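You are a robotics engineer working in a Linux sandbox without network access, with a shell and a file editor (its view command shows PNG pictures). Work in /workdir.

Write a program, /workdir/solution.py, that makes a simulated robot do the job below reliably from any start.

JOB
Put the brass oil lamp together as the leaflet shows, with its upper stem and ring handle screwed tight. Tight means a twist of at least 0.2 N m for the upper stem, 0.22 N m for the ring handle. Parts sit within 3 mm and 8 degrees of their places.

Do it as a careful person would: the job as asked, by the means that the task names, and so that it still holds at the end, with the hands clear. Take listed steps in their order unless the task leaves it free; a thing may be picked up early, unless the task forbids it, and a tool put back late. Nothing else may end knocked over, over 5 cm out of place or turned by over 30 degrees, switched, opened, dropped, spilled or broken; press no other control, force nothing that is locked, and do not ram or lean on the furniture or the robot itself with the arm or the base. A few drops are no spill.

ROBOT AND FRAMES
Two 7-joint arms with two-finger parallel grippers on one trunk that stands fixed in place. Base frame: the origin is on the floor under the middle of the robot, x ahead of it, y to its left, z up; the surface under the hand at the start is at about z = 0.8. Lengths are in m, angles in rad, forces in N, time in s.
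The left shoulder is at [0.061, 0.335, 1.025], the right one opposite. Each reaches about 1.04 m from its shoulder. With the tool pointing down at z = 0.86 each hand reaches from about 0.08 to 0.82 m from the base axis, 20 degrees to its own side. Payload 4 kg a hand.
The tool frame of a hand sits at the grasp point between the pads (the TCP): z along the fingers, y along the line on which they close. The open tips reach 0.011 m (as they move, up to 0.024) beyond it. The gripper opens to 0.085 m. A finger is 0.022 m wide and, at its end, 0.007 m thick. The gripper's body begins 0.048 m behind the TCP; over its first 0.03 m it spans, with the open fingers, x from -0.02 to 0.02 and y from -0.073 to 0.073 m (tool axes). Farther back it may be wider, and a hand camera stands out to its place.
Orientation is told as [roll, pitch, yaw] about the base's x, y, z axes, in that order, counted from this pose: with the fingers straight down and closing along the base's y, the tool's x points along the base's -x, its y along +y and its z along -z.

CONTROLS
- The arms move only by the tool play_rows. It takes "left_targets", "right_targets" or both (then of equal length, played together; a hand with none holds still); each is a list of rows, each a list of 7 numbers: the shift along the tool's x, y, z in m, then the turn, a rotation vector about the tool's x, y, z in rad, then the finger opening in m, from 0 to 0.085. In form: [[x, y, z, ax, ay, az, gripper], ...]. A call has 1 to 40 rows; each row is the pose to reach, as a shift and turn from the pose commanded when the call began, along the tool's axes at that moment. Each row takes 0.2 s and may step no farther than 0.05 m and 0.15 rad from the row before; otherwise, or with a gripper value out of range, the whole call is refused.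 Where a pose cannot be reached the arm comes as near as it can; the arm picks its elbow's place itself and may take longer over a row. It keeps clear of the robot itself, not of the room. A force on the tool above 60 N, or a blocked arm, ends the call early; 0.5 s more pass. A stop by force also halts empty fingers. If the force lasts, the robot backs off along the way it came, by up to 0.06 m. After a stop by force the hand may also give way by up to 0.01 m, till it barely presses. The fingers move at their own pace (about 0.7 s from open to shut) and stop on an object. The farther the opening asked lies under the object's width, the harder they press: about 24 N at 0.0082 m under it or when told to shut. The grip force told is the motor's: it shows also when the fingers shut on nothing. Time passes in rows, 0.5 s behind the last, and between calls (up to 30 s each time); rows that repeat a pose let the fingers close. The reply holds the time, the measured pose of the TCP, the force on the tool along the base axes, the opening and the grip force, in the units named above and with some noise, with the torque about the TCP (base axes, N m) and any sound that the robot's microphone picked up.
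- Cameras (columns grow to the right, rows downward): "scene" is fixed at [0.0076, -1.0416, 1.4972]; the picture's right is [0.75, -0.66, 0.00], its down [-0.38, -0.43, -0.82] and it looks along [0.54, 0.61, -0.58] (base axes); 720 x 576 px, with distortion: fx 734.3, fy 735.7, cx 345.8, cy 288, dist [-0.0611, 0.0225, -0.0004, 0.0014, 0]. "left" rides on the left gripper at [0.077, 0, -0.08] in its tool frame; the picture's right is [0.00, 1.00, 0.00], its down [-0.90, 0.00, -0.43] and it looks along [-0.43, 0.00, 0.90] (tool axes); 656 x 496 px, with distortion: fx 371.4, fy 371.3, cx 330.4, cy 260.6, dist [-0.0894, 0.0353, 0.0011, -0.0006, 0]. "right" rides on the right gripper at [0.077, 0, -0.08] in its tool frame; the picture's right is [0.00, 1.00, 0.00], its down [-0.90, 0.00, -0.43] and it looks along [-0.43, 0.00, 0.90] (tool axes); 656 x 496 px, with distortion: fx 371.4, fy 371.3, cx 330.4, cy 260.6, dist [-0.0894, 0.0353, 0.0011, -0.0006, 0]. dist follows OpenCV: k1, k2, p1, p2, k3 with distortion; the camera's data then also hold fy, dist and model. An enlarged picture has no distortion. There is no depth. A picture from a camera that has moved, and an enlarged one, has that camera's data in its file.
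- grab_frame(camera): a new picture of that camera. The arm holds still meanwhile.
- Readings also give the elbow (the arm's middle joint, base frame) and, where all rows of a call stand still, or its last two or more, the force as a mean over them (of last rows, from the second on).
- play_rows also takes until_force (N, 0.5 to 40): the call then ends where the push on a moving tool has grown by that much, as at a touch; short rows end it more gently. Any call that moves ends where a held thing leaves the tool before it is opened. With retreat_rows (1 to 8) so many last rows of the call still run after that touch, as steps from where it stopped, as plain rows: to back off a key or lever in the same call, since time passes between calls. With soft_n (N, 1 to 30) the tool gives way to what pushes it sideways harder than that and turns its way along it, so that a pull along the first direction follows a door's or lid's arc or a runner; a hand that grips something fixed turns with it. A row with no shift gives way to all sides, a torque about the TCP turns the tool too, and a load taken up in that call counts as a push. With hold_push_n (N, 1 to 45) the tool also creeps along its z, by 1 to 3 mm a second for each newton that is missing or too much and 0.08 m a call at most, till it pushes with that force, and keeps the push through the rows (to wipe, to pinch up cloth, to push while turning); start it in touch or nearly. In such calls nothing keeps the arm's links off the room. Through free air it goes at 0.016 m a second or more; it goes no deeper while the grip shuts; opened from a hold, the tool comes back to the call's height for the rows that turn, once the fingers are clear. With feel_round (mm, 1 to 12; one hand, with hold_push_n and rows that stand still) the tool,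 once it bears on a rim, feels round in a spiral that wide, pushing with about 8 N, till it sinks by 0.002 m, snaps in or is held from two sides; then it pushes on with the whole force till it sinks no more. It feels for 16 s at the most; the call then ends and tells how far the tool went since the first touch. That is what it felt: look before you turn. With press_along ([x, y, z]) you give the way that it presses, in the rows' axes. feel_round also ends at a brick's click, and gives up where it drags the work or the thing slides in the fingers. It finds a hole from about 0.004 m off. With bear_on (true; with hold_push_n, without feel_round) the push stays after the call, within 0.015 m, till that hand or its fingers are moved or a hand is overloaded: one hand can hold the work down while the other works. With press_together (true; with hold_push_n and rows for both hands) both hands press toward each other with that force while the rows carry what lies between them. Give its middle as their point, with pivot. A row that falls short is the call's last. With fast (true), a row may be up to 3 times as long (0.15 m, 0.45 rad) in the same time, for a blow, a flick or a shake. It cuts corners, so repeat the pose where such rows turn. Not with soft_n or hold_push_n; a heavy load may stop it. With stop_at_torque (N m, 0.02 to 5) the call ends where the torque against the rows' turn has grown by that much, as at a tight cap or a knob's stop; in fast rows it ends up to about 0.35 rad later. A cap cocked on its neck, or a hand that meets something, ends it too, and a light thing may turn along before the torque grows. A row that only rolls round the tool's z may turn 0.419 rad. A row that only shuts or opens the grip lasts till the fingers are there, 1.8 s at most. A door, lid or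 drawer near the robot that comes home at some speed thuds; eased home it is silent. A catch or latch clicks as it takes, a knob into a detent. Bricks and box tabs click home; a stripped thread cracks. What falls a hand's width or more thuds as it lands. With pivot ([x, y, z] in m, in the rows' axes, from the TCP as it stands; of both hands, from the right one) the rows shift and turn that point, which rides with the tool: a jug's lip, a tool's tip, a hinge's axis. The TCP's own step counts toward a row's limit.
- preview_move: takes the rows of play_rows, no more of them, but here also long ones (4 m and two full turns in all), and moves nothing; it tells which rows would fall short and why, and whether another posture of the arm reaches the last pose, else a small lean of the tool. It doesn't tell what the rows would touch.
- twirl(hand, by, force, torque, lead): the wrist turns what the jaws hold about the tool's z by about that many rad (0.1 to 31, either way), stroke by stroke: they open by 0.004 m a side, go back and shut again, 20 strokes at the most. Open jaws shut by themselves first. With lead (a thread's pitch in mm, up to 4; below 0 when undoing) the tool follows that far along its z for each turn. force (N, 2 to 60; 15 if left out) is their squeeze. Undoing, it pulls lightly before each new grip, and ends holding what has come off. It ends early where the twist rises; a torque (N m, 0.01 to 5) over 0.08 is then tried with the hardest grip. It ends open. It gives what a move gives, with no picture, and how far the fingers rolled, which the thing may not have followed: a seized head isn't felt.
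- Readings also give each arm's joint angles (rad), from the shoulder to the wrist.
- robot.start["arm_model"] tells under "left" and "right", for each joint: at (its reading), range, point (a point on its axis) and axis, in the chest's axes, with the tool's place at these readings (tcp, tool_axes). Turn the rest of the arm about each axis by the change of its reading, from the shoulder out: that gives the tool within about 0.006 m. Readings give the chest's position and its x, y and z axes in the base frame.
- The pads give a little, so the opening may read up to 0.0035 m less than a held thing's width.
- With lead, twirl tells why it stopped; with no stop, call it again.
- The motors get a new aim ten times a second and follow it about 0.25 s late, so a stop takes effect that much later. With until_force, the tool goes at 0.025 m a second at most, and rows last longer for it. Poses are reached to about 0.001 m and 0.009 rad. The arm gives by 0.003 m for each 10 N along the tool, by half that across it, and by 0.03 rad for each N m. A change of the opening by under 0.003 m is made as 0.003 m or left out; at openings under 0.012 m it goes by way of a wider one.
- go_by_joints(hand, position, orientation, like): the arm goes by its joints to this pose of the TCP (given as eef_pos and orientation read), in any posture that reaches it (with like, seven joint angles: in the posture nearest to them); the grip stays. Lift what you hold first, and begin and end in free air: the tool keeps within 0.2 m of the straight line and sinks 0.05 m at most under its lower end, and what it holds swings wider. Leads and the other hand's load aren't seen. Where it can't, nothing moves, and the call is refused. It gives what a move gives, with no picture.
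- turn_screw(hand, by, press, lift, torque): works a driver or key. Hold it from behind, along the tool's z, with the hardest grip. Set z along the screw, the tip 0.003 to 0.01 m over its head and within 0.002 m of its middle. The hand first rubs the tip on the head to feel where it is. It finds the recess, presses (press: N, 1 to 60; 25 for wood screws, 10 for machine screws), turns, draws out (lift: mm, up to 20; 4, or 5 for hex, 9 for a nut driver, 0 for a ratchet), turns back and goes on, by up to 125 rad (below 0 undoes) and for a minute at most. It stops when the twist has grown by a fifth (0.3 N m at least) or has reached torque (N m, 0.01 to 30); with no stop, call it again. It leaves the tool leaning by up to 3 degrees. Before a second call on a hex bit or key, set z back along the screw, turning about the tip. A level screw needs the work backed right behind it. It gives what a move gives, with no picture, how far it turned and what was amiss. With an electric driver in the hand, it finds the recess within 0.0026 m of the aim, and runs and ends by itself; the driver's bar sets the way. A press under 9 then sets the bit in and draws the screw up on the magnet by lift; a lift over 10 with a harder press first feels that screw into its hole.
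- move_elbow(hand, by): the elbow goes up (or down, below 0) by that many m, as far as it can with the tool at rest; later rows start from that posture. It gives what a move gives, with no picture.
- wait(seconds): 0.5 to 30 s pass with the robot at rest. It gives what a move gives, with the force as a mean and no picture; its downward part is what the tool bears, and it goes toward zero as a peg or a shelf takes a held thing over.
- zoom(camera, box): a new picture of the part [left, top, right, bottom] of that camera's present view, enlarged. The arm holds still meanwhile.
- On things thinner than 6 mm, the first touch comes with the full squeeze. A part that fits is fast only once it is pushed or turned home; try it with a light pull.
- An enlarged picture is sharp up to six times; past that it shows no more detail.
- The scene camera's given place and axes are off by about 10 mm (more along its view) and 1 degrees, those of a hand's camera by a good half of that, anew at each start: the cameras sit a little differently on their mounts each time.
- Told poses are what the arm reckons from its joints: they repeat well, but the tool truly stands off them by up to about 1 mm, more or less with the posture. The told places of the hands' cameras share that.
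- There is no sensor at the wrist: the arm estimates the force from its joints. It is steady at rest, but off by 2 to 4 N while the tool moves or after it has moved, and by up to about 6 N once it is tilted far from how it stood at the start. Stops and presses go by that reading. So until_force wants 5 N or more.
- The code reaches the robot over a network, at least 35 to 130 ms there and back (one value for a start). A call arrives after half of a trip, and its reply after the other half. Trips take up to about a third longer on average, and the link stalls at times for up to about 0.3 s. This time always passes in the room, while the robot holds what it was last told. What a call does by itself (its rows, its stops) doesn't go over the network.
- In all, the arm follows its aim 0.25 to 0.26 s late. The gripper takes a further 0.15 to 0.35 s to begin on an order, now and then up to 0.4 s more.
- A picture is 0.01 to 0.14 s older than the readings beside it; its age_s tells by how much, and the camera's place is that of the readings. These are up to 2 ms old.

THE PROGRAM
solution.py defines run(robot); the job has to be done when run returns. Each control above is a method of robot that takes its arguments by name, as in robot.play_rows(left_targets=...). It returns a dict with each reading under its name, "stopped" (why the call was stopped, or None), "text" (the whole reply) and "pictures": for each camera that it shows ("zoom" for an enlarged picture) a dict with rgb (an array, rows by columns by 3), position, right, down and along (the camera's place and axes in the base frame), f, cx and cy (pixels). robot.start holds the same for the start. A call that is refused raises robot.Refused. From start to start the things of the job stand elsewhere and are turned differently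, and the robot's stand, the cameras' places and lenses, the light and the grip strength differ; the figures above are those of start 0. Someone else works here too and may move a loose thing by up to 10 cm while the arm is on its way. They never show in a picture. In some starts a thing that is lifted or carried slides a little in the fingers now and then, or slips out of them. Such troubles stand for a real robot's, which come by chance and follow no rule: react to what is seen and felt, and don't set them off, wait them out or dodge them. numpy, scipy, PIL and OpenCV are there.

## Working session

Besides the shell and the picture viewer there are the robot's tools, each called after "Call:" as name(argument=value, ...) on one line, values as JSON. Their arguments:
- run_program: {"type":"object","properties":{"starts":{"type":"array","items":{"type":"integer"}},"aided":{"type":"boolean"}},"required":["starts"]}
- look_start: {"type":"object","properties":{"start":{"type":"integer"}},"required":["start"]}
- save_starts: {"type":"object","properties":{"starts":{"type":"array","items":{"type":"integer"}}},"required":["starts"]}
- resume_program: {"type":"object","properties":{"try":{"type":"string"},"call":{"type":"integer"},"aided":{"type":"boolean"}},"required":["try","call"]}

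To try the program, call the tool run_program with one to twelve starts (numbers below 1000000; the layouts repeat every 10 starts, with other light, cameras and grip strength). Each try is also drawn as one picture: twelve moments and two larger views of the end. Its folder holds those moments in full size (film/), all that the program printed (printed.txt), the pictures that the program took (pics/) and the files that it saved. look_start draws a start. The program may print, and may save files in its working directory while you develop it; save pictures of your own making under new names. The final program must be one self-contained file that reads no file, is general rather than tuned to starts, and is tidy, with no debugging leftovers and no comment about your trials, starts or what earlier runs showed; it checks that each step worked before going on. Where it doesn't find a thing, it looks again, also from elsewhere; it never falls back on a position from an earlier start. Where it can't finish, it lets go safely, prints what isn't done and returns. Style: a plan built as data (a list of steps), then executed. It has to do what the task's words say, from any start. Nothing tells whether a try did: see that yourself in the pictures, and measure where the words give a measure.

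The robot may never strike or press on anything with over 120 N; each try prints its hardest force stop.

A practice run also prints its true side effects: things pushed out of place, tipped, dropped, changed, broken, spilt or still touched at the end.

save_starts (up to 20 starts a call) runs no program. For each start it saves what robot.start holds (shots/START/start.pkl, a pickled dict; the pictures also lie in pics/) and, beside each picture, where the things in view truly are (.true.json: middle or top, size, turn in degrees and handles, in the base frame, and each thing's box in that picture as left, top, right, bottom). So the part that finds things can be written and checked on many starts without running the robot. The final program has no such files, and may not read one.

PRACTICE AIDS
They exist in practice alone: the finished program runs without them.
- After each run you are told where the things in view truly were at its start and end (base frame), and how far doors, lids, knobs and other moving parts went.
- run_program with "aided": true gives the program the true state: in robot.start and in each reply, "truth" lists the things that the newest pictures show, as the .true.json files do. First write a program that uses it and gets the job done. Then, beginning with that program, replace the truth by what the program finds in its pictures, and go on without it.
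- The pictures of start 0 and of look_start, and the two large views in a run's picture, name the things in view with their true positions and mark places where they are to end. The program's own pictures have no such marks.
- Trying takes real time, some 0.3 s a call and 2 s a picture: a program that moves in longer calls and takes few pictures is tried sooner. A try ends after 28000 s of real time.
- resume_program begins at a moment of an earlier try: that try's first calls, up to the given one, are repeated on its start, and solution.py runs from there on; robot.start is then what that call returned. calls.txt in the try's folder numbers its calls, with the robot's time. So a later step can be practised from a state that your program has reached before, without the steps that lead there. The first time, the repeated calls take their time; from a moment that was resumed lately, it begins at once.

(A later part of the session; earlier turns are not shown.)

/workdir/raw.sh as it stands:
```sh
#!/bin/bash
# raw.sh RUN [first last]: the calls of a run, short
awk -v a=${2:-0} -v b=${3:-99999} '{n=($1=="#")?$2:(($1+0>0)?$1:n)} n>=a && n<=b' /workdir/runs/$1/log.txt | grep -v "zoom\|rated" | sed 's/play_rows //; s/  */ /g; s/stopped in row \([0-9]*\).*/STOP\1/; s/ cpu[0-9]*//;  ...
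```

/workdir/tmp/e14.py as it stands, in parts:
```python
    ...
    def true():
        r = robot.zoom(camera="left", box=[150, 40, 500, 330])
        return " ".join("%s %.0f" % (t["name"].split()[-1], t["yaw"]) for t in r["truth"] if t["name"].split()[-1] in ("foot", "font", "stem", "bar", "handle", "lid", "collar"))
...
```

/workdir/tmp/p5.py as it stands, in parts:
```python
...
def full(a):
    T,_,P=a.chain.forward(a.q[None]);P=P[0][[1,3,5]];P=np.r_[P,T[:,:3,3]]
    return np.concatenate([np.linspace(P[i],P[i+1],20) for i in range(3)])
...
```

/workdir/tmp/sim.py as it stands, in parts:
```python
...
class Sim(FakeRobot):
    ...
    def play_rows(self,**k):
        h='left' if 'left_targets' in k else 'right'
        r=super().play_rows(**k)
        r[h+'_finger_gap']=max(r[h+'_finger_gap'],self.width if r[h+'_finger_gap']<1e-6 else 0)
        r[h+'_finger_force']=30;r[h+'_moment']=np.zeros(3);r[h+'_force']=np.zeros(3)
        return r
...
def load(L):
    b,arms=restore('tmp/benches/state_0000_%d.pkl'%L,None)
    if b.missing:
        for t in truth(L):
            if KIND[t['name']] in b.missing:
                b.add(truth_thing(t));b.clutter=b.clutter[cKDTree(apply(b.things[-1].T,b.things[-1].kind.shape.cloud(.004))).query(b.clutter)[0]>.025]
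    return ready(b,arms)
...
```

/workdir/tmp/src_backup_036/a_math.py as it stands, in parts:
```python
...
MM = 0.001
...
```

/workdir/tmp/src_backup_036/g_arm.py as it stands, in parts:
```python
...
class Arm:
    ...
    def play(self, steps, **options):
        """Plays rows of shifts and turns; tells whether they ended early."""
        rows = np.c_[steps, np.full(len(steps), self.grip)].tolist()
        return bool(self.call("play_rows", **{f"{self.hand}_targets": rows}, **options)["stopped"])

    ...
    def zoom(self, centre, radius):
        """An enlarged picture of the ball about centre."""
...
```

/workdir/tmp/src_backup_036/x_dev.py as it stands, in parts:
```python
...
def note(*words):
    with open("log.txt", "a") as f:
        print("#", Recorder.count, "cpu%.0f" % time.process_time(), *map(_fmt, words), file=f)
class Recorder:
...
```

```bash
cd /workdir && sed -n 655,690p runs/036_start51/log.txt | sed 's/play_rows //; s/  */ /g' | cut -c1-220; echo; sed -n 690,730p runs/036_start53/log.txt | sed 's/play_rows //; s/  */ /g' | cut -c1-220
```

```text
# 489 cpu101 CHECKPOINT s10
# 489 cpu101 screw right 0.34 [ 0.38 0.78 -0.39 0.75 0.27 1.65 -0.12]
490 t823 r n1 [ 0. 0. 0. 0. 0. 0. 44.] -> [ 567.5 -93.5 1000.1] F [-0.7 -0.3 -3.4] M [ 0.44 -0.21 -0.65] gap 44.7/0 
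491 t825 r n2 [ 37.68 -0.43 -13.4 -0.15 -0.04 -0. 44. ] -> [ 567.6 -94. 1040.9] F [-0.9 -0.9 -0.8] M [ 0.3 -0.31 -0.65] gap 44.7/0 
492 t828 go_by_joints r {'position': [0.855, -0.168, 1.1]} -> [ 854.5 -168.4 1099.1] F [-2.3 -2. -1.7] M [ 0.35 -0.38 -0.26] gap 44.7/0 
493 t832 go_by_joints r {'position': [0.832, -0.179, 1.094]} -> [ 832.5 -179.3 1093.5] F [-0.8 -1.7 -0.6] M [ 0.17 -0.15 0.02] gap 44.7/0 
494 t835 go_by_joints r {'position': [0.582, -0.035, 1.1]} -> [ 581.9 -35. 1099.9] F [-2.6 -2.6 1.5] M [ 0.39 -0.48 -0.15] gap 44.7/0 
495 t836 r n2 [ 0.04 0.29 54.51 -0.17 0.11 0.17 44. ] -> [ 581.7 -34.9 1046.1] F [-2. -1.1 -1.2] M [ 0.16 -0.44 -0.01] gap 44.7/0 
496 t837 r n1 [ 0.66 0.86 1.06 0.29 -0.12 0.11 44. ] -> [ 583.2 -35.6 1044.7] F [-2.4 -0.1 0.8] M [-0.04 -0.52 -0.02] gap 44.7/0 
497 zoom r {'box': [157, 168, 503, 429]}
498 zoom l {'box': [266, 160, 407, 266]}
# 498 cpu102 pick upper stem right [0.75 0.82] [232. 210.] [ 0.48 -0.34 -0.51] 0.00
499 t838 r n1 [-0.04 0.05 0.17 -0.29 0.11 -0.4 44. ] -> [ 583. -35.5 1044.8] F [-2.2 -1.5 -0.9] M [ 0.1 -0.6 -0.08] gap 44.7/0 
500 t841 r n10 [-0.01 0.01 45.27 0.29 -0.12 0.17 44. ] {'until_force': 12} -> [583.6 -35.5 998.9] F [-0.3 -0.7 0.6] M [ 0.06 -0.22 -0.13] gap 44.7/0 
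501 t842 r n1 [ 0. 0. 0. 0. 0. 0. 23.] -> [583.5 -35.5 998.8] F [-1.2 -1. 1.1] M [ 0.05 -0.4 -0.11] gap 26.1/18 
502 t852 r n32 [ 0. 0. 0.64 0. 0. 144.19 23. ] {'stop_at_torque': 0.23} -> [583.5 -35.5 998.4] F [-0.8 -2.8 -0.5] M [ 0.31 -0.12 0.03] gap 25.5/17 
503 t853 r n1 [ 0. 0. 0. 0. 0. 0. 44.] -> [583.5 -35.5 998.4] F [-1. -2.6 -0.6] M [ 0.32 -0.14 0. ] gap 44.1/0 
# 503 cpu102 wring 3.14 False twist 0.03 [582.96 -34.86 998.54] 0.61 25.50 17.2
504 t856 r n8 [ -0. -0. -0. -0. -0. -180.01 44. ] -> [583.7 -35.7 998.2] F [ 0.4 -0.8 0.6] M [-0.05 0.01 -0.15] gap 44.1/0 
505 t857 r n1 [ 0.1 -0.26 -0.4 0. 0. 0. 44. ] -> [583.6 -35.5 998.3] F [ 0.4 -0.8 0.5] M [-0.04 0.01 -0.14] gap 44.1/0 
506 t859 r n1 [ 0. 0. 0. 0. 0. 0. 23.] -> [583.6 -35.5 999.3] F [-0.6 -1. 3.2] M [-0.65 -0.13 -0.11] gap 25.5/19 
507 t871 r n38 [ 0. 0. 0.76 0. 0. 169.91 23. ] {'stop_at_torque': 0.23} -> [583.5 -35.2 998.6] F [-1.1 -1.8 1.9] M [ 0.25 -0.43 0.01] gap 25.5/18 
 TEXT heard: thud
508 t872 r n1 [ 0. 0. 0. 0. 0. 0. 44.] -> [583.5 -35.3 998. ] F [ 0.2 -1.3 0.2] M [ 0.16 -0.08 -0.1 ] gap 44.1/0 
# 508 cpu102 wring 3.14 False twist 0.11 [583.01 -34.71 998.89] 0.63 25.50 18.0
509 t876 r n8 [ -0. -0. -0. -0. -0. -180.01 44. ] -> [583.8 -35.3 998.5] F [ 0.4 -1.2 0.1] M [ 0.1 -0.11 -0.06] gap 44.1/0 
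510 t876 r n1 [-0.11 -0.23 -0.45 0. 0. 0. 44. ] -> [583.4 -35.1 998.1] F [-0.9 -0.3 0.1] M [ 0.03 -0.19 -0.1 ] gap 44.1/0 
511 t878 r n1 [ 0. 0. 0. 0. 0. 0. 23.] -> [583.6 -35.2 998.4] F [ 0. 0.4 -0.5] M [-0.11 -0.13 -0.09] gap 25.5/18 
512 t888 r n39 [ 0. 0. 0.79 0. 0. 176.67 23. ] {'stop_at_torque': 0.23} -> [583.5 -35.4 997.8] F [ 1.5 -2.2 1.3] M [ 0.22 -0.38 -0.07] gap 25.5/18 
513 t889 r n1 [ 0. 0. 0. 0. 0. 0. 44.] -> [583.2 -35. 997.7] F [-1.3 -2. -0.1] M [ 0.31 -0.43 -0.05] gap 44.1/0 
# 513 cpu102 wring 3.14 False twist -0.02 [583.01 -34.66 998.04] 0.62 25.50 17.7
514 t892 r n8 [ -0. -0. -0. -0. -0. -180.01 44. ] -> [583. -34.8 997.5] F [-2.1 -2.4 -0.3] M [ 0.35 -0.42 -0.11] gap 44.1/0 
515 t893 r n1 [-0.39 0.63 -0.6 0. 0. 0. 44. ] -> [583.8 -35.4 998.3] F [-1.7 -2.5 -0.6] M [ 0.33 -0.38 -0.08] gap 44.1/0 
516 t894 r n1 [ 0. 0. 0. 0. 0. 0. 23.] -> [583.3 -36.2 998.8] F [-2.7 -1.6 -0.1] M [ 0.21 -0.47 0.02] gap 25.5/17 
517 t903 r n40 [ 0. 0. 0.8 0. 0. 179.08 23. ] {'stop_at_torque': 0.23} -> [583.9 -34.9 998.2] F [-1.1 1.7 -0.5] M [ 0.08 -0.22 -0.19] gap 25.5/17 
518 t904 r n1 [ 0. 0. 0. 0. 0. 0. 44.] -> [583.7 -35.6 998. ] F [-1. -2.6 -1. ] M [ 0.33 -0.15 -0.04] gap 44.1/0 

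513 t924 r n1 [0. 0. 0. 0. 0. 0. 0.] -> [524.9 -39. 999.8] F [ 0.8 0.8 -0.1] M [0.01 0.24 0. ] gap 22.8/25 
514 t928 r n15 [0. 0. 0.02 0. 0. 4.01 0. ] {'stop_at_torque': 0.42} -> [524.9 -38.9 999.9] F [ 0.5 0.3 -0.3] M [-0.12 0.22 0.18] gap 22.8/26 
515 t929 r n1 [ 0. 0. 0. 0. 0. 0. 44.] -> [524.9 -38.9 999.9] F [ 0.7 0.5 -0.5] M [-0.08 0.26 0.17] gap 44.4/0 
# 515 cpu120 wring 0.07 False twist 0.01 [ 524.86 -39.07 1000. ] 1.97 22.80 25.6
516 t933 r n8 [ -0. -0. -0. -0. -0. -180.01 44. ] -> [525. -39.2 999.3] F [ 0.3 -1.1 -0.3] M [ 0.07 0.19 -0.02] gap 43.9/0 
517 t934 r n1 [-0.3 -0.02 -0.9 0. 0. 0. 44. ] -> [ 525. -39.4 1000.4] F [ 0.6 -0.6 -0.6] M [-0.06 0.15 -0.01] gap 44.4/0 
518 t935 r n1 [ 0. 0. 0. 0. 0. 0. 23.] -> [ 525.1 -39.4 1000.4] F [ 0.5 -0.7 -0.6] M [-0.05 0.16 0.01] gap 23.2/0 
519 t945 r n40 [ 0. 0. 0.8 0. 0. 180.01 23. ] {'stop_at_torque': 0.23} -> [525.7 -39.1 999.8] F [ 0.3 0.3 -0.4] M [-0.09 0.17 0. ] gap 23.2/0 
520 t946 r n1 [ 0. 0. 0. 0. 0. 0. 44.] -> [525.7 -39.1 999.8] F [ 0.4 0.2 -0.4] M [-0.12 0.17 -0.03] gap 44.4/0 
# 520 cpu120 wring 3.14 False twist 0.03 [524.96 -39.07 999.9 ] 1.95 23.20 0.0
521 t947 r n1 [0. 0. 0. 0. 0. 0. 0.] -> [525.7 -39. 999.8] F [ 0.5 0.5 -0.3] M [-0.05 0.15 -0.03] gap 23.2/26 
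522 t951 r n15 [0. 0. 0.02 0. 0. 4.01 0. ] {'stop_at_torque': 0.42} -> [525.7 -39. 999.8] F [ 0.7 0. -0.9] M [-0.11 0.21 -0.01] gap 23.2/26 
523 t952 r n1 [ 0. 0. 0. 0. 0. 0. 44.] -> [525.8 -39. 999.9] F [ 0.7 -0.2 -0.7] M [-0.13 0.21 0.01] gap 44.4/0 
# 523 cpu120 wring 0.07 False twist -0.02 [524.96 -39.07 999.9 ] 1.89 23.20 26.5
524 t956 r n8 [ -0. -0. -0. -0. -0. -180.01 44. ] -> [525.2 -39.2 999.3] F [ 0.2 -0.6 -0.5] M [-0.02 0.14 -0.02] gap 44.4/0 
525 t956 r n1 [-0.2 -0.01 -0.8 0. 0. 0. 44. ] -> [ 525.3 -39.5 1000.2] F [ 0.7 -0.1 -1. ] M [-0.01 0.24 0.01] gap 44.4/0 
526 t958 r n1 [ 0. 0. 0. 0. 0. 0. 23.] -> [ 525.4 -39.3 1000.3] F [ 0.7 0.5 -0.8] M [-0.01 0.21 -0.02] gap 23.2/1 
527 t969 r n40 [ 0. 0. 0.8 0. 0. 180.01 23. ] {'stop_at_torque': 0.23} -> [525.9 -39. 999.9] F [ 0.4 0.9 -0.3] M [-0.16 0.14 0.08] gap 23.6/1 
528 t970 r n1 [ 0. 0. 0. 0. 0. 0. 44.] -> [526. -39. 999.9] F [-0.2 1.1 0.2] M [-0.19 0.06 0.04] gap 44.4/0 
# 528 cpu120 wring 3.14 False twist 0.04 [525.21 -38.97 999.9 ] 1.89 23.60 1.1
529 t972 r n1 [0. 0. 0. 0. 0. 0. 0.] -> [ 526. -39. 1000.] F [-0.3 1.3 0.5] M [-0.22 0.05 0.04] gap 23.6/26 
530 t976 r n15 [0. 0. 0.02 0. 0. 4.01 0. ] {'stop_at_torque': 0.42} -> [ 526. -39. 1000.] F [-1.1 0.6 -0.5] M [ 0.03 -0.03 0.02] gap 23.6/26 
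531 t977 r n1 [ 0. 0. 0. 0. 0. 0. 44.] -> [ 526. -38.9 1000. ] F [-0.3 1.1 -0.4] M [-0.15 0.07 0.04] gap 44.4/0 
# 531 cpu120 wring 0.07 False twist -0.02 [525.21 -38.97 999.9 ] 1.83 23.60 26.1
532 t981 r n8 [ -0. -0. -0. -0. -0. -180.01 44. ] -> [525.4 -39.2 999.5] F [-0.4 0.5 -0.2] M [-0.01 -0.02 0.16] gap 44.4/0 
533 t981 r n1 [-0.23 0.11 -0.6 0. 0. 0. 44. ] -> [ 525.5 -39.3 1000. ] F [-0.1 0.7 -0.2] M [-0.03 -0.02 0.18] gap 44.4/0 
534 t983 r n1 [ 0. 0. 0. 0. 0. 0. 23.] -> [ 525.5 -39.1 1000. ] F [0.4 1.3 0. ] M [-0.03 0.04 0.16] gap 23.6/0 
535 t991 r n40 [ 0. 0. 0.8 0. 0. 180.01 23. ] {'stop_at_torque': 0.23} -> [526.2 -39.2 999.5] F [ 0.8 0.4 -1.2] M [-0.04 0.14 0.05] gap 23.6/0 
 TEXT heard: thud, thud, thud
536 t993 r n1 [ 0. 0. 0. 0. 0. 0. 44.] -> [526.2 -39.2 999.5] F [ 0.8 0. -1.1] M [-0.05 0.13 0.08] gap 44.4/0 
# 536 cpu120 wring 3.14 False twist -0.03 [525.41 -38.97 999.55] 1.82 23.60 0.3
537 t994 r n1 [0. 0. 0. 0. 0. 0. 0.] -> [526.2 -39.2 999.5] F [ 1. 0.2 -1. ] M [0.03 0.15 0.09] gap 23.6/26 
538 t998 r n15 [0. 0. 0.02 0. 0. 4.01 0. ] {'stop_at_torque': 0.42} -> [526.2 -39.2 999.6] F [ 0.6 -0.1 -0.7] M [0.03 0.21 0.09] gap 23.6/26 
539 t999 r n1 [ 0. 0. 0. 0. 0. 0. 44.] -> [526.2 -39.2 999.6] F [ 0.3 -0.2 -0.7] M [-0.07 0.18 0.09] gap 44.4/0 
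# 539 cpu120 wring 0.07 False twist 0.00 [525.41 -38.97 999.55] 1.76 23.60 26.3
540 t1002 r n8 [ -0. -0. -0. -0. -0. -180.01 44. ] -> [525.8 -39.2 998.8] F [ 0.7 1. -0.6] M [-0.27 0.16 0.13] gap 44.4/0 
541 t1003 r n1 [-0.03 0.06 -0.95 0. 0. 0. 44. ] -> [ 525.9 -39.2 1000.2] F [ 0.9 1. -0.6] M [-0.22 0.17 0.15] gap 44.4/0 
542 t1004 r n1 [ 0. 0. 0. 0. 0. 0. 23.] -> [ 525.9 -39.1 1000.3] F [ 1. 1.2 -0.6] M [-0.22 0.18 0.11] gap 23.6/1 
543 t1013 r n40 [ 0. 0. 0.8 0. 0. 180.01 23. ] {'stop_at_torque': 0.23} -> [525.7 -39. 999.7] F [-0.4 1.3 -1.6] M [-0.2 0.01 0.03] gap 23.6/0 
544 t1014 r n1 [ 0. 0. 0. 0. 0. 0. 44.] -> [525.8 -39.1 999.8] F [-0.4 0.8 -1.5] M [-0.18 0.03 0.06] gap 44.4/0 
# 544 cpu120 wring 3.14 False twist -0.03 [525.36 -38.87 999.8 ] 1.75 23.60 0.2
```

```bash
cd /workdir && ls runs/00[1-6]* -d; ls runs/002*/ runs/003*/ 2>/dev/null | head -40; ls *.png tmp/*.png | head -40
```

```text
runs/002_start0
runs/003_start0
runs/004_start0
runs/005_start0
runs/005_start1
runs/005_start3
runs/005_start7
runs/006_start0
runs/002_start0/:
calls.txt
film
film.png
pics
printed.txt
solution.py

runs/003_start0/:
calls.txt
film
film.png
log.pkl
pics
printed.txt
solution.py
tmp/a.png
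tmp/b.png
tmp/c.png
tmp/left.png
tmp/o.png
tmp/right.pngls: cannot access '*.png': No such file or directory
```

```bash
cd /workdir && ls runs/002_start0/pics runs/003_start0/pics; cat runs/002_start0/solution.py | head -40
```

```text
runs/002_start0/pics:
000_left.json
000_left.png
000_right.json
000_right.png
000_scene.json
000_scene.png
001_zoom.json
001_zoom.png
002_zoom.json
002_zoom.png
003_zoom.json
003_zoom.png
004_zoom.json
004_zoom.png
005_zoom.json
005_zoom.png
006_zoom.json
006_zoom.png
007_zoom.json
007_zoom.png
008_zoom.json
008_zoom.png
009_zoom.json
009_zoom.png
010_zoom.json
010_zoom.png
011_zoom.json
011_zoom.png
012_zoom.json
012_zoom.png

runs/003_start0/pics:
000_left.json
000_left.png
000_right.json
000_right.png
000_scene.json
000_scene.png
002_right.json
002_right.png
003_zoom.json
003_zoom.png
005_right.json
005_right.png
006_zoom.json
006_zoom.png
009_right.json
009_right.png
010_zoom.json
010_zoom.png
012_right.json
012_right.png
013_zoom.json
013_zoom.png
017_left.json
017_left.png
018_zoom.json
018_zoom.png
020_left.json
020_left.png
021_zoom.json
021_zoom.png
024_left.json
024_left.png
025_zoom.json
025_zoom.png
import numpy as np
from PIL import Image
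def run(robot):
    print({k:(v if k not in('pictures',) else list(v)) for k,v in robot.start.items()})
    boxes=[(330,160,720,560),(370,170,490,290),(440,200,560,320),(510,230,630,350),(590,270,710,390),(350,240,470,360),(430,290,550,410),(500,320,620,440),(550,350,670,470),(330,290,450,410),(410,350,530,470),(490,400,630,540)]
    for i,b in enumerate(boxes):
        r=robot.zoom(camera="scene",box=list(b))
        p=r['pictures']['zoom']
        print(p['rgb'].shape,{k:v for k,v in p.items() if k!='rgb'})
    print(r['text'])
```

```bash
cd /workdir && python3 -c "
from PIL import Image
import glob
fs=sorted(glob.glob('runs/003_start0/pics/*zoom.png'))
ims=[Image.open(f).resize((400,302)) for f in fs]
W=Image.new('RGB',(1600,604))
for i,m in enumerate(ims): W.paste(m,(i%4*400,i//4*302))
W.save('tmp/a.png'); print(fs)"
```

```text
['runs/003_start0/pics/003_zoom.png', 'runs/003_start0/pics/006_zoom.png', 'runs/003_start0/pics/010_zoom.png', 'runs/003_start0/pics/013_zoom.png', 'runs/003_start0/pics/018_zoom.png', 'runs/003_start0/pics/021_zoom.png', 'runs/003_start0/pics/025_zoom.png']
```

View /workdir/tmp/a.png

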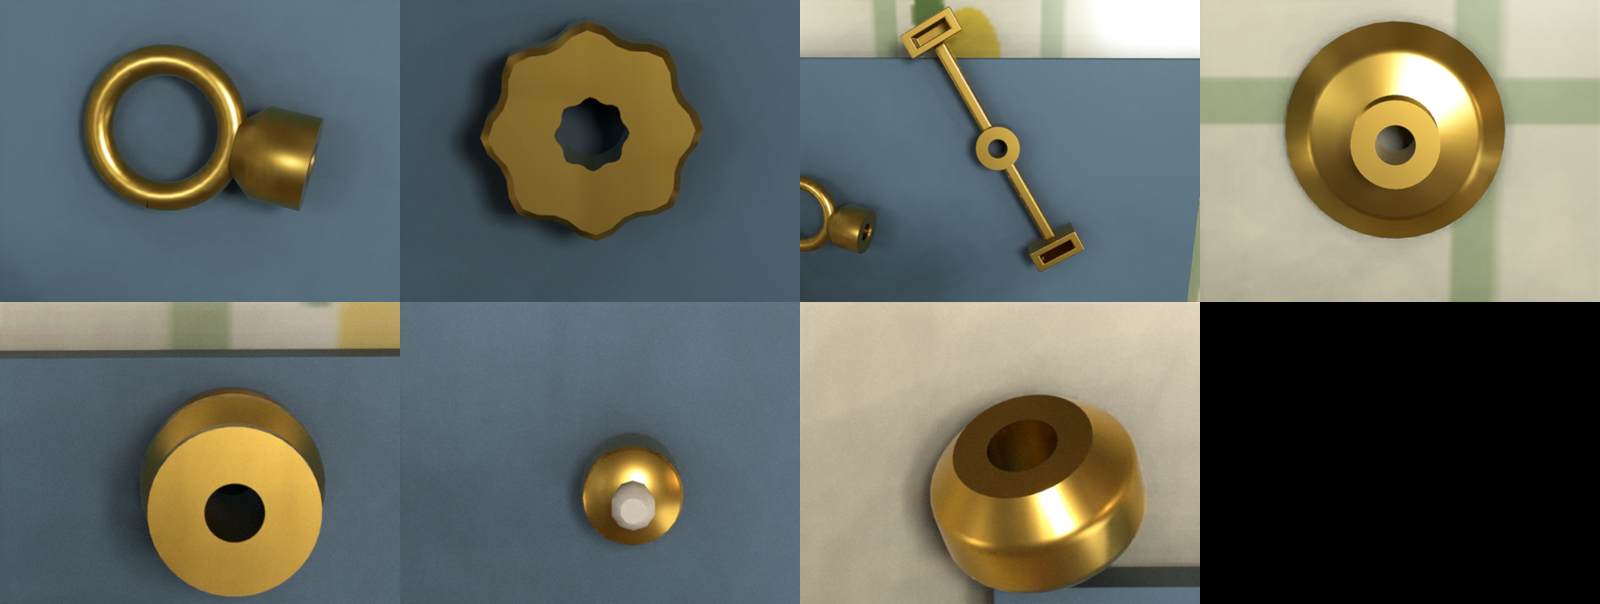

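```bash
cd /workdir && python3 -c "
from PIL import Image
import glob
fs=sorted(glob.glob('runs/002_start0/pics/*zoom.png'))
ims=[Image.open(f).resize((300,240)) for f in fs]
W=Image.new('RGB',(1200,720))
for i,m in enumerate(ims): W.paste(m,(i%4*300,i//4*240))
W.save('tmp/a.png')"; ls runs/006_start0/pics | head -30; head -30 runs/006_start0/solution.py
```

```text
000_left.json
000_left.png
000_right.json
000_right.png
000_scene.json
000_scene.png
003_left.json
003_left.png
005_left.json
005_left.png
007_left.json
007_left.png
019_left.json
019_left.png
020_zoom.json
020_zoom.png
023_left.json
023_left.png
024_zoom.json
024_zoom.png
028_left.json
028_left.png
029_zoom.json
029_zoom.png
032_left.json
032_left.png
034_zoom.json
034_zoom.png
import numpy as np, cv2, pickle, time, os, sys
from scipy.spatial.transform import Rotation

UP = np.array([0.0, 0.0, 1.0])
TOOL_DOWN = np.diag([-1.0, 1.0, -1.0])

def unit(v):
    v = np.asarray(v, float)
    return v / np.maximum(np.linalg.norm(v, axis=-1, keepdims=True), 1e-12)
def rot(v): return Rotation.from_rotvec(v).as_matrix()
def rotvec(R): return Rotation.from_matrix(R).as_rotvec()
def pose(R=np.eye(3), p=(0, 0, 0)):
    T = np.eye(4); T[:3, :3] = R; T[:3, 3] = p
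    return T
def inv(T): return pose(T[:3, :3].T, -T[:3, :3].T @ T[:3, 3])

class Chain:
    def __init__(self, model, chest):
        R, t = np.eye(3), np.zeros(3)
        axes, points = [], []
        for a, p, q in zip(model["axis"], model["point"], model["at"]):
            a, p = unit(a), np.array(p)
            axes.append(R @ a); points.append(R @ p + t)
            Q = rot(-q * a)
            R, t = R @ Q, t + R @ (p - Q @ p)
        self.home = pose(R @ np.array(model["tool_axes"]).T, R @ model["tcp"] + t)
        self.axes, self.points, self.chest = np.array(axes), np.array(points), chest
        self.limit = np.array(model["range"])
        self.sign = np.sign(self.axes.sum(1))
        self.upper, self.fore, self.hand = np.diff([*self.points[[1, 3, 5], 2], self.home[2, 3]])
```

View /workdir/tmp/a.png

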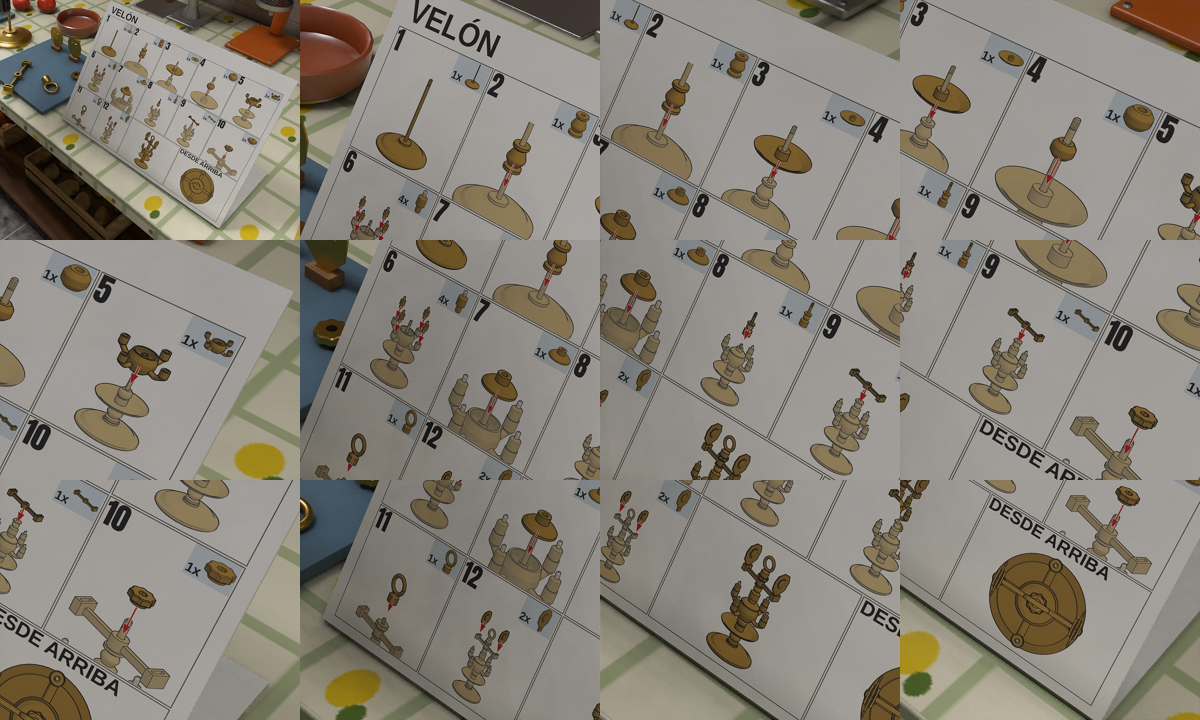

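```bash
cd /workdir && grep -l "thud" runs/*/log.txt runs/*/printed.txt 2>/dev/null; for r in $(grep -l "thud" runs/0[012]*/log.txt); do echo "== $r"; grep -B5 -A1 "thud" $r | grep -v zoom | sed 's/play_rows //; s/  */ /g' | cut -c1-230; done 2>/dev/null | head -80
```

```text
runs/015_start35/log.txt
runs/020_start34/log.txt
runs/031_start41/log.txt
runs/036_start51/log.txt
runs/036_start53/log.txt
== runs/015_start35/log.txt
397 t606 l n10 [-0.03 -0.2 9.61 0.2 -0.21 -0.01 0. ] {'until_force': 7} -> [609.6 158.7 965.8] F [-0.7 0.2 5.6] M [ 0.16 0.17 -0.03] gap 16.0/28 
# 397 cpu73 seat False [ 0.84 -0.1 -1.59]
399 t608 l n1 [ 0. 0. 0. 0. 0. 0. 33.8] -> [609.6 158.8 965.8] F [-0.3 -0.3 -0.4] M [ 0.17 -0.01 0.02] gap 33.6/0 
 TEXT heard: thud, thud
400 t609 l n4 [ 0.91 0.27 -44.99 0. 0. 0. 33.8 ] -> [ 608.1 157.9 1007.2] F [-0.9 -0.7 -0.6] M [ 0. -0.09 -0.06] gap 33.6/0 
 TEXT heard: thud
== runs/020_start34/log.txt
# 487 cpu2 CHECKPOINT snug
488 t762 r n1 [0. 0. 0. 0. 0. 0. 0.] -> [619.6 -91.9 993.9] F [-2.3 2.6 -0.3] M [-0.06 -0.16 0.14] gap 25.6/22 
489 t763 r n1 [7.05 1.12 0.06 0.02 1.09 1.72 0. ] -> [624.1 -91.8 995.4] F [-8.5 0.2 1. ] M [-0.04 -0.15 0.13] gap 25.6/23 
# 489 cpu2 q7 -13.29
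490 t763 r n1 [ 2.69 -0. 1.67 -0.16 0.63 1.72 0. ] -> [626.4 -90.9 995.9] F [-9.4 0.2 4.8] M [-0.01 -0.1 0. ] gap 25.6/23 
 TEXT heard: thud
# 490 cpu2 q7 -14.90
```

```bash
cd /workdir && W=200 ./raw.sh 015_start35 385 402; echo; W=200 ./raw.sh 020_start34 480 496;  echo; grep -B12 -A3 thud runs/031_start41/log.txt | grep -v zoom | sed 's/play_rows //; s/  */ /g' | cut -c1-200; grep -c . runs/015_start3*/log.txt; for s in 34 35 37; do grep -A0 "seat " runs/015_start$s/log.txt | cut -c1-80; done
```

```text
385 t594 l n6 [ 65.25 94.77 -122.45 0.81 0.32 15.44 0. ] -> [ 586. 274.5 1000.1] F [ 0.6 -0.8 -0.3] M [ 0.08 0.06 -0.1 ] gap 16.0/28 
386 t595 l n4 [ 53.22 105.24 6.04 -0.13 0.74 15.65 0. ] -> [607.8 158.1 992.5] F [-0.9 -1.5 -0.1] M [ 0.2 0.02 -0.09] gap 16.0/27 
387 t596 l n1 [ 0.55 0.2 -0.23 -0.11 -0.18 -0.33 0. ] -> [607.7 158.1 992.4] F [-0.9 -1.9 -0.2] M [ 0.21 -0.02 -0.01] gap 16.0/28 
# 389 sight wick holder [0.69 0.95] [ 1.56 -0.15 -1.54] [ 0.15 -0.73 0. ] lamp [0.68 0.75] [ 0.95 0.28 -0.11] -1.05
390 t597 l n1 [-8.79 -4.77 0. 0. 0. 0. 0. ] -> [603.1 166.9 993.2] F [-0.4 -0.6 0.8] M [ 0.18 0.03 -0.13] gap 16.0/28 
# 392 sight wick holder [0.67 0.98] [ 0.09 -0.06 0.39] [0. -0.55 -0.01] lamp [0.65 0.78] [-0.17 0.06 -0.13] -0.17
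393 t598 l n2 [ 9.06 3.94 1.82 -0.39 1.11 1.36 0. ] -> [609.2 158.9 990.9] F [-1.7 0.3 0.4] M [-0.15 -0.15 -0.03] gap 16.0/28 
394 t600 l n4 [-0.44 0.31 7.5 -0.03 0.31 -0.01 0. ] -> [608.6 158.7 983. ] F [-1. -1.5 0.7] M [ 0.17 -0.03 -0.02] gap 16.0/28 
# 394 over [-0.16 -0.1 -0.39] [ 0.13 0.15 -0.01]
395 t603 l n12 [-0.14 -0.19 11.61 -0.03 0.2 -0.01 0. ] {'until_force': 6} -> [608.5 158.8 972. ] F [ 0.1 -1.1 0.3] M [ 0.06 -0.05 -0.05] gap 16.0/28 
# 395 entry False [-0.26 0. -7.39]
397 t606 l n10 [-0.03 -0.2 9.61 0.2 -0.21 -0.01 0. ] {'until_force': 7} -> [609.6 158.7 965.8] F [-0.7 0.2 5.6] M [ 0.16 0.17 -0.03] gap 16.0/28 
# 397 seat False [ 0.84 -0.1 -1.59]
399 t608 l n1 [g33.8] -> [609.6 158.8 965.8] F [-0.3 -0.3 -0.4] M [ 0.17 -0.01 0.02] gap 33.6/0 
 TEXT heard: thud, thud
400 t609 l n4 [ 0.91 0.27 -44.99 0. 0. 0. 33.8 ] -> [ 608.1 157.9 1007.2] F [-0.9 -0.7 -0.6] M [ 0. -0.09 -0.06] gap 33.6/0 
 TEXT heard: thud
# 402 CHECKPOINT holder
# 402 plan font lid right 1.37 w20 | tilt 10 az 31 camz 0.17 open 38 c 0.13 | tilt 10 az 45 camz 0.17 open 38 c 0.43

480 t745 r n1 [g40.] -> [623.3 -84.1 993.7] F [ 0.5 -0.6 -0.4] M [ 0.22 -0.22 0.07] gap 39.6/0 
482 t750 r n23 [ 7.83 0.69 -1.11 -1.26 -0.18 -179.92 40. ] -> [ 626.1 -100.1 994.9] F [ 0.2 -0.8 1.4] M [ 0.08 -0.05 -0.15] gap 39.6/0 
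483 t752 r n1 [g0.] -> [629.8 -98.4 995.9] F [6. 3.9 1.2] M [-0.22 -0.36 -0.19] gap 25.6/23 
484 t758 r n23 [ 7.82 0.88 2.09 1.26 -0.09 179.92 0. ] {0.25} -> [619.7 -91.9 994.7] F [-1.7 0. 0.1] M [ 0.11 -0.11 0.12] gap 25.6/23 STOP15
# 484 rolled 1.73 STOP15
485 t759 wait r {'seconds': 0.5} -> [619.7 -92. 994.7] F [-2.8 0.4 0.1] M [ 0.1 -0.09 0.13] gap 25.6/23 
486 t760 r n1 [g40.] -> [619.6 -92. 994.7] F [-0.8 1.4 -0.2] M [-0.02 -0.14 0.11] gap 39.6/0 
# 487 CHECKPOINT snug
488 t762 r n1 [g0.] -> [619.6 -91.9 993.9] F [-2.3 2.6 -0.3] M [-0.06 -0.16 0.14] gap 25.6/22 
489 t763 r n1 [7.05 1.12 0.06 0.02 1.09 1.72 0. ] -> [624.1 -91.8 995.4] F [-8.5 0.2 1. ] M [-0.04 -0.15 0.13] gap 25.6/23 
# 489 q7 -13.29
490 t763 r n1 [ 2.69 0. 1.67 -0.16 0.63 1.72 0. ] -> [626.4 -90.9 995.9] F [-9.4 0.2 4.8] M [-0.01 -0.1 0. ] gap 25.6/23 
 TEXT heard: thud
# 490 q7 -14.90
491 t764 r n1 [ 0.22 0.36 2.2 -0.29 -0.28 1.72 0. ] -> [626.4 -90.3 995.8] F [-8.4 0.9 7. ] M [-0.11 0.12 -0.05] gap 25.6/23 
# 491 q7 -16.27
492 t765 r n1 [ 0.14 0.93 2.1 0.23 0. 1.72 0. ] -> [626.4 -91.1 995.6] F [-9.5 0.5 9.6] M [ 0.23 0.08 -0.03] gap 25.6/23 
# 492 q7 -17.71
493 t766 r n1 [ 0.27 0.15 1.9 -0.29 -0.4 1.72 0. ] -> [626.4 -90.7 995.1] F [-11.9 -0.2 10.3] M [ 0.33 -0.13 0.01] gap 25.6/23 
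# 493 q7 -19.48
494 t767 wait r {'seconds': 0.5} -> [626.7 -90.5 994.7] F [-11.7 -0.4 10.7] M [ 0.34 -0.18 -0.03] gap 25.6/23 
495 t768 r n1 [g40.] -> [624. -91. 994.1] F [-0.8 1.2 0.5] M [ 0.02 -0.28 -0.02] gap 39.6/0 

429 t692 r n1 [ 0. 0. 0. 0. 0. 0. 44.] -> [ 599. -29. 1000.4] F [-0.6 -0.5 1.4] M [-0.1 -0.1 0.06] gap 44.0/0 
# 429 cpu84 wring 3.14 False twist 0.01 [ 598.28 -29.78 1000.53] 0.58
430 t696 r n8 [ -0. -0. -0. -0. -0. -180.01 44. ] -> [ 597.7 -31. 1000. ] F [-0.6 -0.8 0.5] M [-0.05 0. 0.04] gap 44.0/0 
431 t697 r n1 [ 1.38 0.14 -0. 0. 0. 0. 44. ] -> [ 598. -29.4 1000.3] F [-0.2 -1.3 1.4] M [ 0.06 -0.13 -0.01] gap 44.0/0 
432 t698 r n1 [0. 0. 0. 0. 0. 0. 0.] -> [598.3 -29.7 999.8] F [ 1.3 -0.7 0.9] M [-0.04 -0.14 -0.01] gap 26.8/41 
433 t703 r n16 [ 0. 0. 0.77 0. 0. 173.58 0. ] {'stop_at_torque': 0.23} -> [598.8 -29.8 999.1] F [0.2 0.1 0.9] M [-0.11 0.02 -0.1 ] gap 26.8/41 
434 t705 r n1 [ 0. 0. 0. 0. 0. 0. 44.] -> [598.8 -29.8 999.1] F [0.1 0. 0.9] M [-0.13 0.01 -0.07] gap 44.0/0 
# 434 cpu84 wring 3.14 False twist -0.03 [598.43 -29.73 999.58] 0.60
435 t708 r n8 [ -0. -0. -0. -0. -0. -180.01 44. ] -> [598.6 -29.5 998.6] F [ 0.8 -0.1 0.7] M [-0.17 0.23 0.02] gap 44.0/0 
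436 t709 r n1 [-0.25 0.03 -0. 0. 0. 0. 44. ] -> [598.5 -29.4 998.7] F [ 0.7 -0.3 0.8] M [-0.13 0.23 0.02] gap 44.0/0 
437 t711 r n1 [0. 0. 0. 0. 0. 0. 0.] -> [598.6 -29.6 998.8] F [3. 0.9 1.2] M [-0.1 0.12 0.04] gap 26.8/41 
438 t714 r n16 [ 0. 0. 0.79 0. 0. 177.31 0. ] {'stop_at_torque': 0.23} -> [598.2 -30.1 998.2] F [1.4 0.5 0.8] M [-0.23 0.2 0.02] gap 26.8/41 
 TEXT heard: thud, thud, thud
439 t716 r n1 [ 0. 0. 0. 0. 0. 0. 44.] -> [598.2 -30.1 998.2] F [1. 0.5 0.6] M [-0.22 0.18 0.04] gap 44.0/0 
# 439 cpu84 wring 3.14 False twist -0.02 [598.28 -29.83 998.63] 0.61
440 t720 r n8 [ -0. -0. -0. -0. -0. -180.01 44. ] -> [597.8 -29.5 997.9] F [-0.2 -0.2 0.8] M [-0.13 0.01 0.09] gap 44.0/0 
runs/015_start34/log.txt:526
runs/015_start35/log.txt:524
runs/015_start37/log.txt:260
# 190 cpu43 seat False [ 0.3  -0.34 -2.24]
--
# 221 cpu46 seat True [ 0.6   0.63 -1.05]
--
# 248 cpu54 seat True [-0.13 -0.03 -0.4 ]
--
# 275 cpu57 seat False [ 0.16  0.25 -0.59]
--
# 303 cpu67 seat True [-0.66 -0.26 -1.21]
--
# 328 cpu72 seat False [-0.25 -0.12 -0.33]
--
# 354 cpu76 seat False [-0.08 -0.81 -1.22]
--
# 380 cpu80 seat False [ 0.58 -0.01 -1.23]
--
# 409 cpu82 seat True [ 0.17  0.14 -0.8 ]
# 209 cpu46 seat False [ 0.2  -0.05 -3.78]
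--
# 237 cpu49 seat True [-0.98 -1.1   0.86]
--
# 264 cpu56 seat False [-0.14 -0.25 -2.85]
--
# 292 cpu58 seat False [-0.35  0.08 -4.03]
--
# 319 cpu66 seat False [-0.78 -0.37 -2.04]
--
# 345 cpu68 seat False [ 0.2  -0.27 -1.33]
--
# 371 cpu71 seat False [-0.37 -1.06 -3.27]
--
# 397 cpu73 seat False [ 0.84 -0.1  -1.59]
# 200 cpu50 seat True [-0.44 -1.01  0.05]
```

```bash
cd /workdir && cat xb.sh tmp/xlib.py; ls tmp/x*.py; sed -n 495,502p runs/036_start51/calls.txt | cut -c1-200; python3 -c "
import json;d=json.load(open('shots/1/pics/000_scene.true.json'));print(json.dumps(d)[:900])"
```

```text
#!/bin/bash
cd /workdir; cat src/[a-w]_*.py src/x_dev.py tmp/xlib.py $1 > solution.py; python3 -m py_compile solution.py
class Thud(Exception): pass
def look(robot, tag=""):
    r = robot.zoom(camera="left", box=[176, 85, 465, 303])
    T = r["truth"]
    note("TRUE", tag, *["%s %.0f" % (t["name"].split()[-1], t["yaw"]) for t in T if t["name"].split()[-1] in ("foot", "font", "stem", "bar", "handle")],
         "stem", [np.array(t["centre"]) * 1000 for t in T if t["name"] == "upper stem"], "wicks", [round(t["centre"][2] * 1000) for t in T if t["name"] == "wick holder"])
def play(robot, R, grip, **k):
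    r = robot.play_rows(right_targets=np.c_[R, np.full(len(R), grip)].tolist(), **k)
    if "thud" in r["text"]:
        note("KEYS", [k for k in r if not k.startswith(("left", "right"))], r.get("heard"))
        look(robot, "thud"); raise Thud
    return r
def rows(robot, by, step, grip, lead=0.0, **k):
    a = np.linspace(0, by, 1 + int(np.ceil(abs(by) / step)))[1:] if by else np.zeros(1)
    return play(robot, np.outer(a, (0, 0, lead / (2 * np.pi), 0, 0, 1)), grip, **k)
def move(robot, d, grip, n=4, **k):
    return play(robot, np.outer(np.arange(1, n + 1) / n, np.r_[np.array(d) * MM, 0, 0, 0]), grip, **k)
tmp/x1.py
tmp/x2.py
tmp/x3.py
tmp/x4.py
tmp/xlib.py
495 836.4 s play_rows
496 837.2 s play_rows
497 837.2 s zoom
498 837.3 s zoom
499 838.2 s play_rows
500 840.8 s play_rows
501 842.0 s play_rows
502 851.8 s play_rows
{"time_s": 0.0, "things": [{"name": "lamp foot", "centre": [0.7, -0.01, 0.886], "size": [0.13, 0.13, 0.172], "yaw": -90.0, "tilt": 0, "foot_top_z": [0.8, 0.972], "box": [374, 167, 433, 254]}, {"name": "baluster", "centre": [0.585, 0.2, 0.833], "size": [0.033, 0.033, 0.038], "yaw": -90.0, "tilt": 0, "foot_top_z": [0.814, 0.852], "box": [397, 168, 408, 186]}, {"name": "drip pan", "centre": [0.68, 0.355, 0.821], "size": [0.11, 0.11, 0.016], "yaw": -96.0, "tilt": 19, "foot_top_z": [0.794, 0.847], "box": [441, 164, 481, 176]}, {"name": "brass bead", "centre": [0.562, 0.123, 0.823], "size": [0.028, 0.026, 0.018], "yaw": -165.0, "tilt": 0, "foot_top_z": [0.814, 0.832], "box": [374, 185, 385, 195]}, {"name": "oil font", "centre": [0.71, 0.16, 0.834], "size": [0.134, 0.134, 0.04], "yaw": -45.0, "tilt": 0, "foot_top_z": [0.814, 0.854], "box": [415, 177, 469, 210]}, {"name": "wick holder", "centre"
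```

```bash
cd /workdir && cat > tmp/xlib.py <<'E'
class Thud(Exception): pass
def look(robot, tag="", camera="left", box=(196, 125, 465, 328)):
    r = robot.zoom(camera=camera, box=list(box))
    T = r["truth"]
    short = lambda t: "%s %.0f%s" % (t["name"].split()[-1][:4], t["yaw"], "/%d" % t["tilt"] if t["tilt"] else "")
    note("TRUE", tag, *[short(t) for t in T if t["name"].split()[-1] in ("foot", "baluster", "pan", "bead", "font", "lid", "stem", "holder") or (t["name"].split()[-1] in ("bar", "handle", "collar") and t["centre"][2] > 0.95)],
         "z", [round(t["centre"][2] * 1000) for t in T if t["name"] in ("wick holder", "upper stem")], "real %.0f" % (time.time() - look.t))
    look.t = time.time()
look.t = time.time()
def play(robot, R, grip, hand="right", **k):
    r = robot.play_rows(**{hand + "_targets": np.c_[R, np.full(len(R), grip)].tolist()}, **k)
    if "thud" in r["text"]:
        look(robot, "thud"); raise Thud
    return r
def rows(robot, by, step, grip, lead=0.0, **k):
    a = np.linspace(0, by, 1 + int(np.ceil(abs(by) / step)))[1:] if by else np.zeros(1)
    return play(robot, np.outer(a, (0, 0, lead / (2 * np.pi), 0, 0, 1)), grip, **k)
def move(robot, d, grip, n=4, **k):
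    return play(robot, np.outer(np.arange(1, n + 1) / n, np.r_[np.array(d) * MM, 0, 0, 0]), grip, **k)
E
cat > tmp/x5.py <<'E'
def run(robot):
    robot = Recorder(robot)
    look(robot, "start")
    for _ in range(2):
        robot.wait(seconds=20); look(robot, "idle20")
    for _ in range(2):
        rows(robot, 0, 1, 0.023); robot.wait(seconds=18); rows(robot, 0, 1, 0.044); look(robot, "held18")
    for tag, grip, pace in (("slow", 0.023, 0.08), ("fast", 0.023, 0.3), ("firm", 0.0, 0.3)):
        for _ in range(3):
            for way in (1, -1):
                rows(robot, 0, 1, grip); rows(robot, 2.4 * way, pace, grip, 1.25 * MM); rows(robot, 0, 1, 0.044); look(robot, "%s %d" % (tag, way))
E
./xb.sh tmp/x5.py
```

```text
(no output)
```

Call:
resume_program(try="036_start51", call=500, aided=true)

```text
start 51: the program ran to its end; ended at 1040 s after 85 calls; force stops 0; side effects: none; picture: runs/037_start51/film.png
truly, at the start (base frame, m): lamp foot middle [0.7, -0.01, 0.886], turned -90.0 degrees; baluster middle [0.585, 0.2, 0.833], turned -90.0 degrees; drip pan middle [0.68, 0.355, 0.821], turned -96.0 degrees; brass bead middle [0.562, 0.123, 0.823], turned -165.0 degrees; oil font middle [0.71, 0.16, 0.834], turned -45.0 degrees; wick holder middle [0.57, 0.32, 0.822], turned -90.0 degrees; wick holder middle [0.57, 0.27, 0.822], turned -90.0 degrees; wick holder middle [0.556, 0.382, 0.808], turned 177.0 degrees; wick holder middle [0.62, 0.27, 0.822], turned -90.0 degrees; font lid middle [0.605, -0.134, 0.824], turned 150.0 degrees; shade bar middle [0.666, -0.206, 0.822], turned -93.0 degrees; fluted collar middle [0.659, -0.337, 0.82], turned -157.0 degrees; lamp shade middle [0.752, -0.181, 0.85], turned -3.0 degrees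; lamp shade middle [0.748, -0.256, 0.85], turned -3.0 degrees; upper stem middle [0.567, -0.24, 0.826], turned 90.0 degrees; ring handle middle [0.711, -0.264, 0.822], turned -39.0 degrees
truly, at the end (base frame, m): lamp foot middle [0.583, -0.035, 0.886], turned -76.0 degrees; baluster middle [0.584, -0.035, 0.847], turned -110.0 degrees; drip pan middle [0.583, -0.035, 0.874], turned 141.0 degrees; brass bead middle [0.583, -0.035, 0.891], turned -147.0 degrees; oil font middle [0.583, -0.035, 0.92], turned -30.0 degrees; wick holder middle [0.633, -0.064, 0.946], turned -92.0 degrees; wick holder middle [0.554, -0.084, 0.946], turned -151.0 degrees; wick holder middle [0.612, 0.016, 0.946], turned 72.0 degrees; wick holder middle [0.533, -0.005, 0.946], turned -121.0 degrees; font lid middle [0.583, -0.035, 0.95], turned 127.0 degrees; shade bar middle [0.666, -0.206, 0.822], turned -93.0 degrees; fluted collar middle [0.659, -0.337, 0.82], turned -157.0 degrees; lamp shade middle [0.752, -0.181, 0.85], turned -3.0 degrees; lamp shade middle [0.748, -0.256, 0.85], turned -3.0 degrees; upper stem middle [0.583, -0.035, 1.003], turned -82.0 degrees; ring handle middle [0.711, -0.264, 0.822], turned -39.0 degrees
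```

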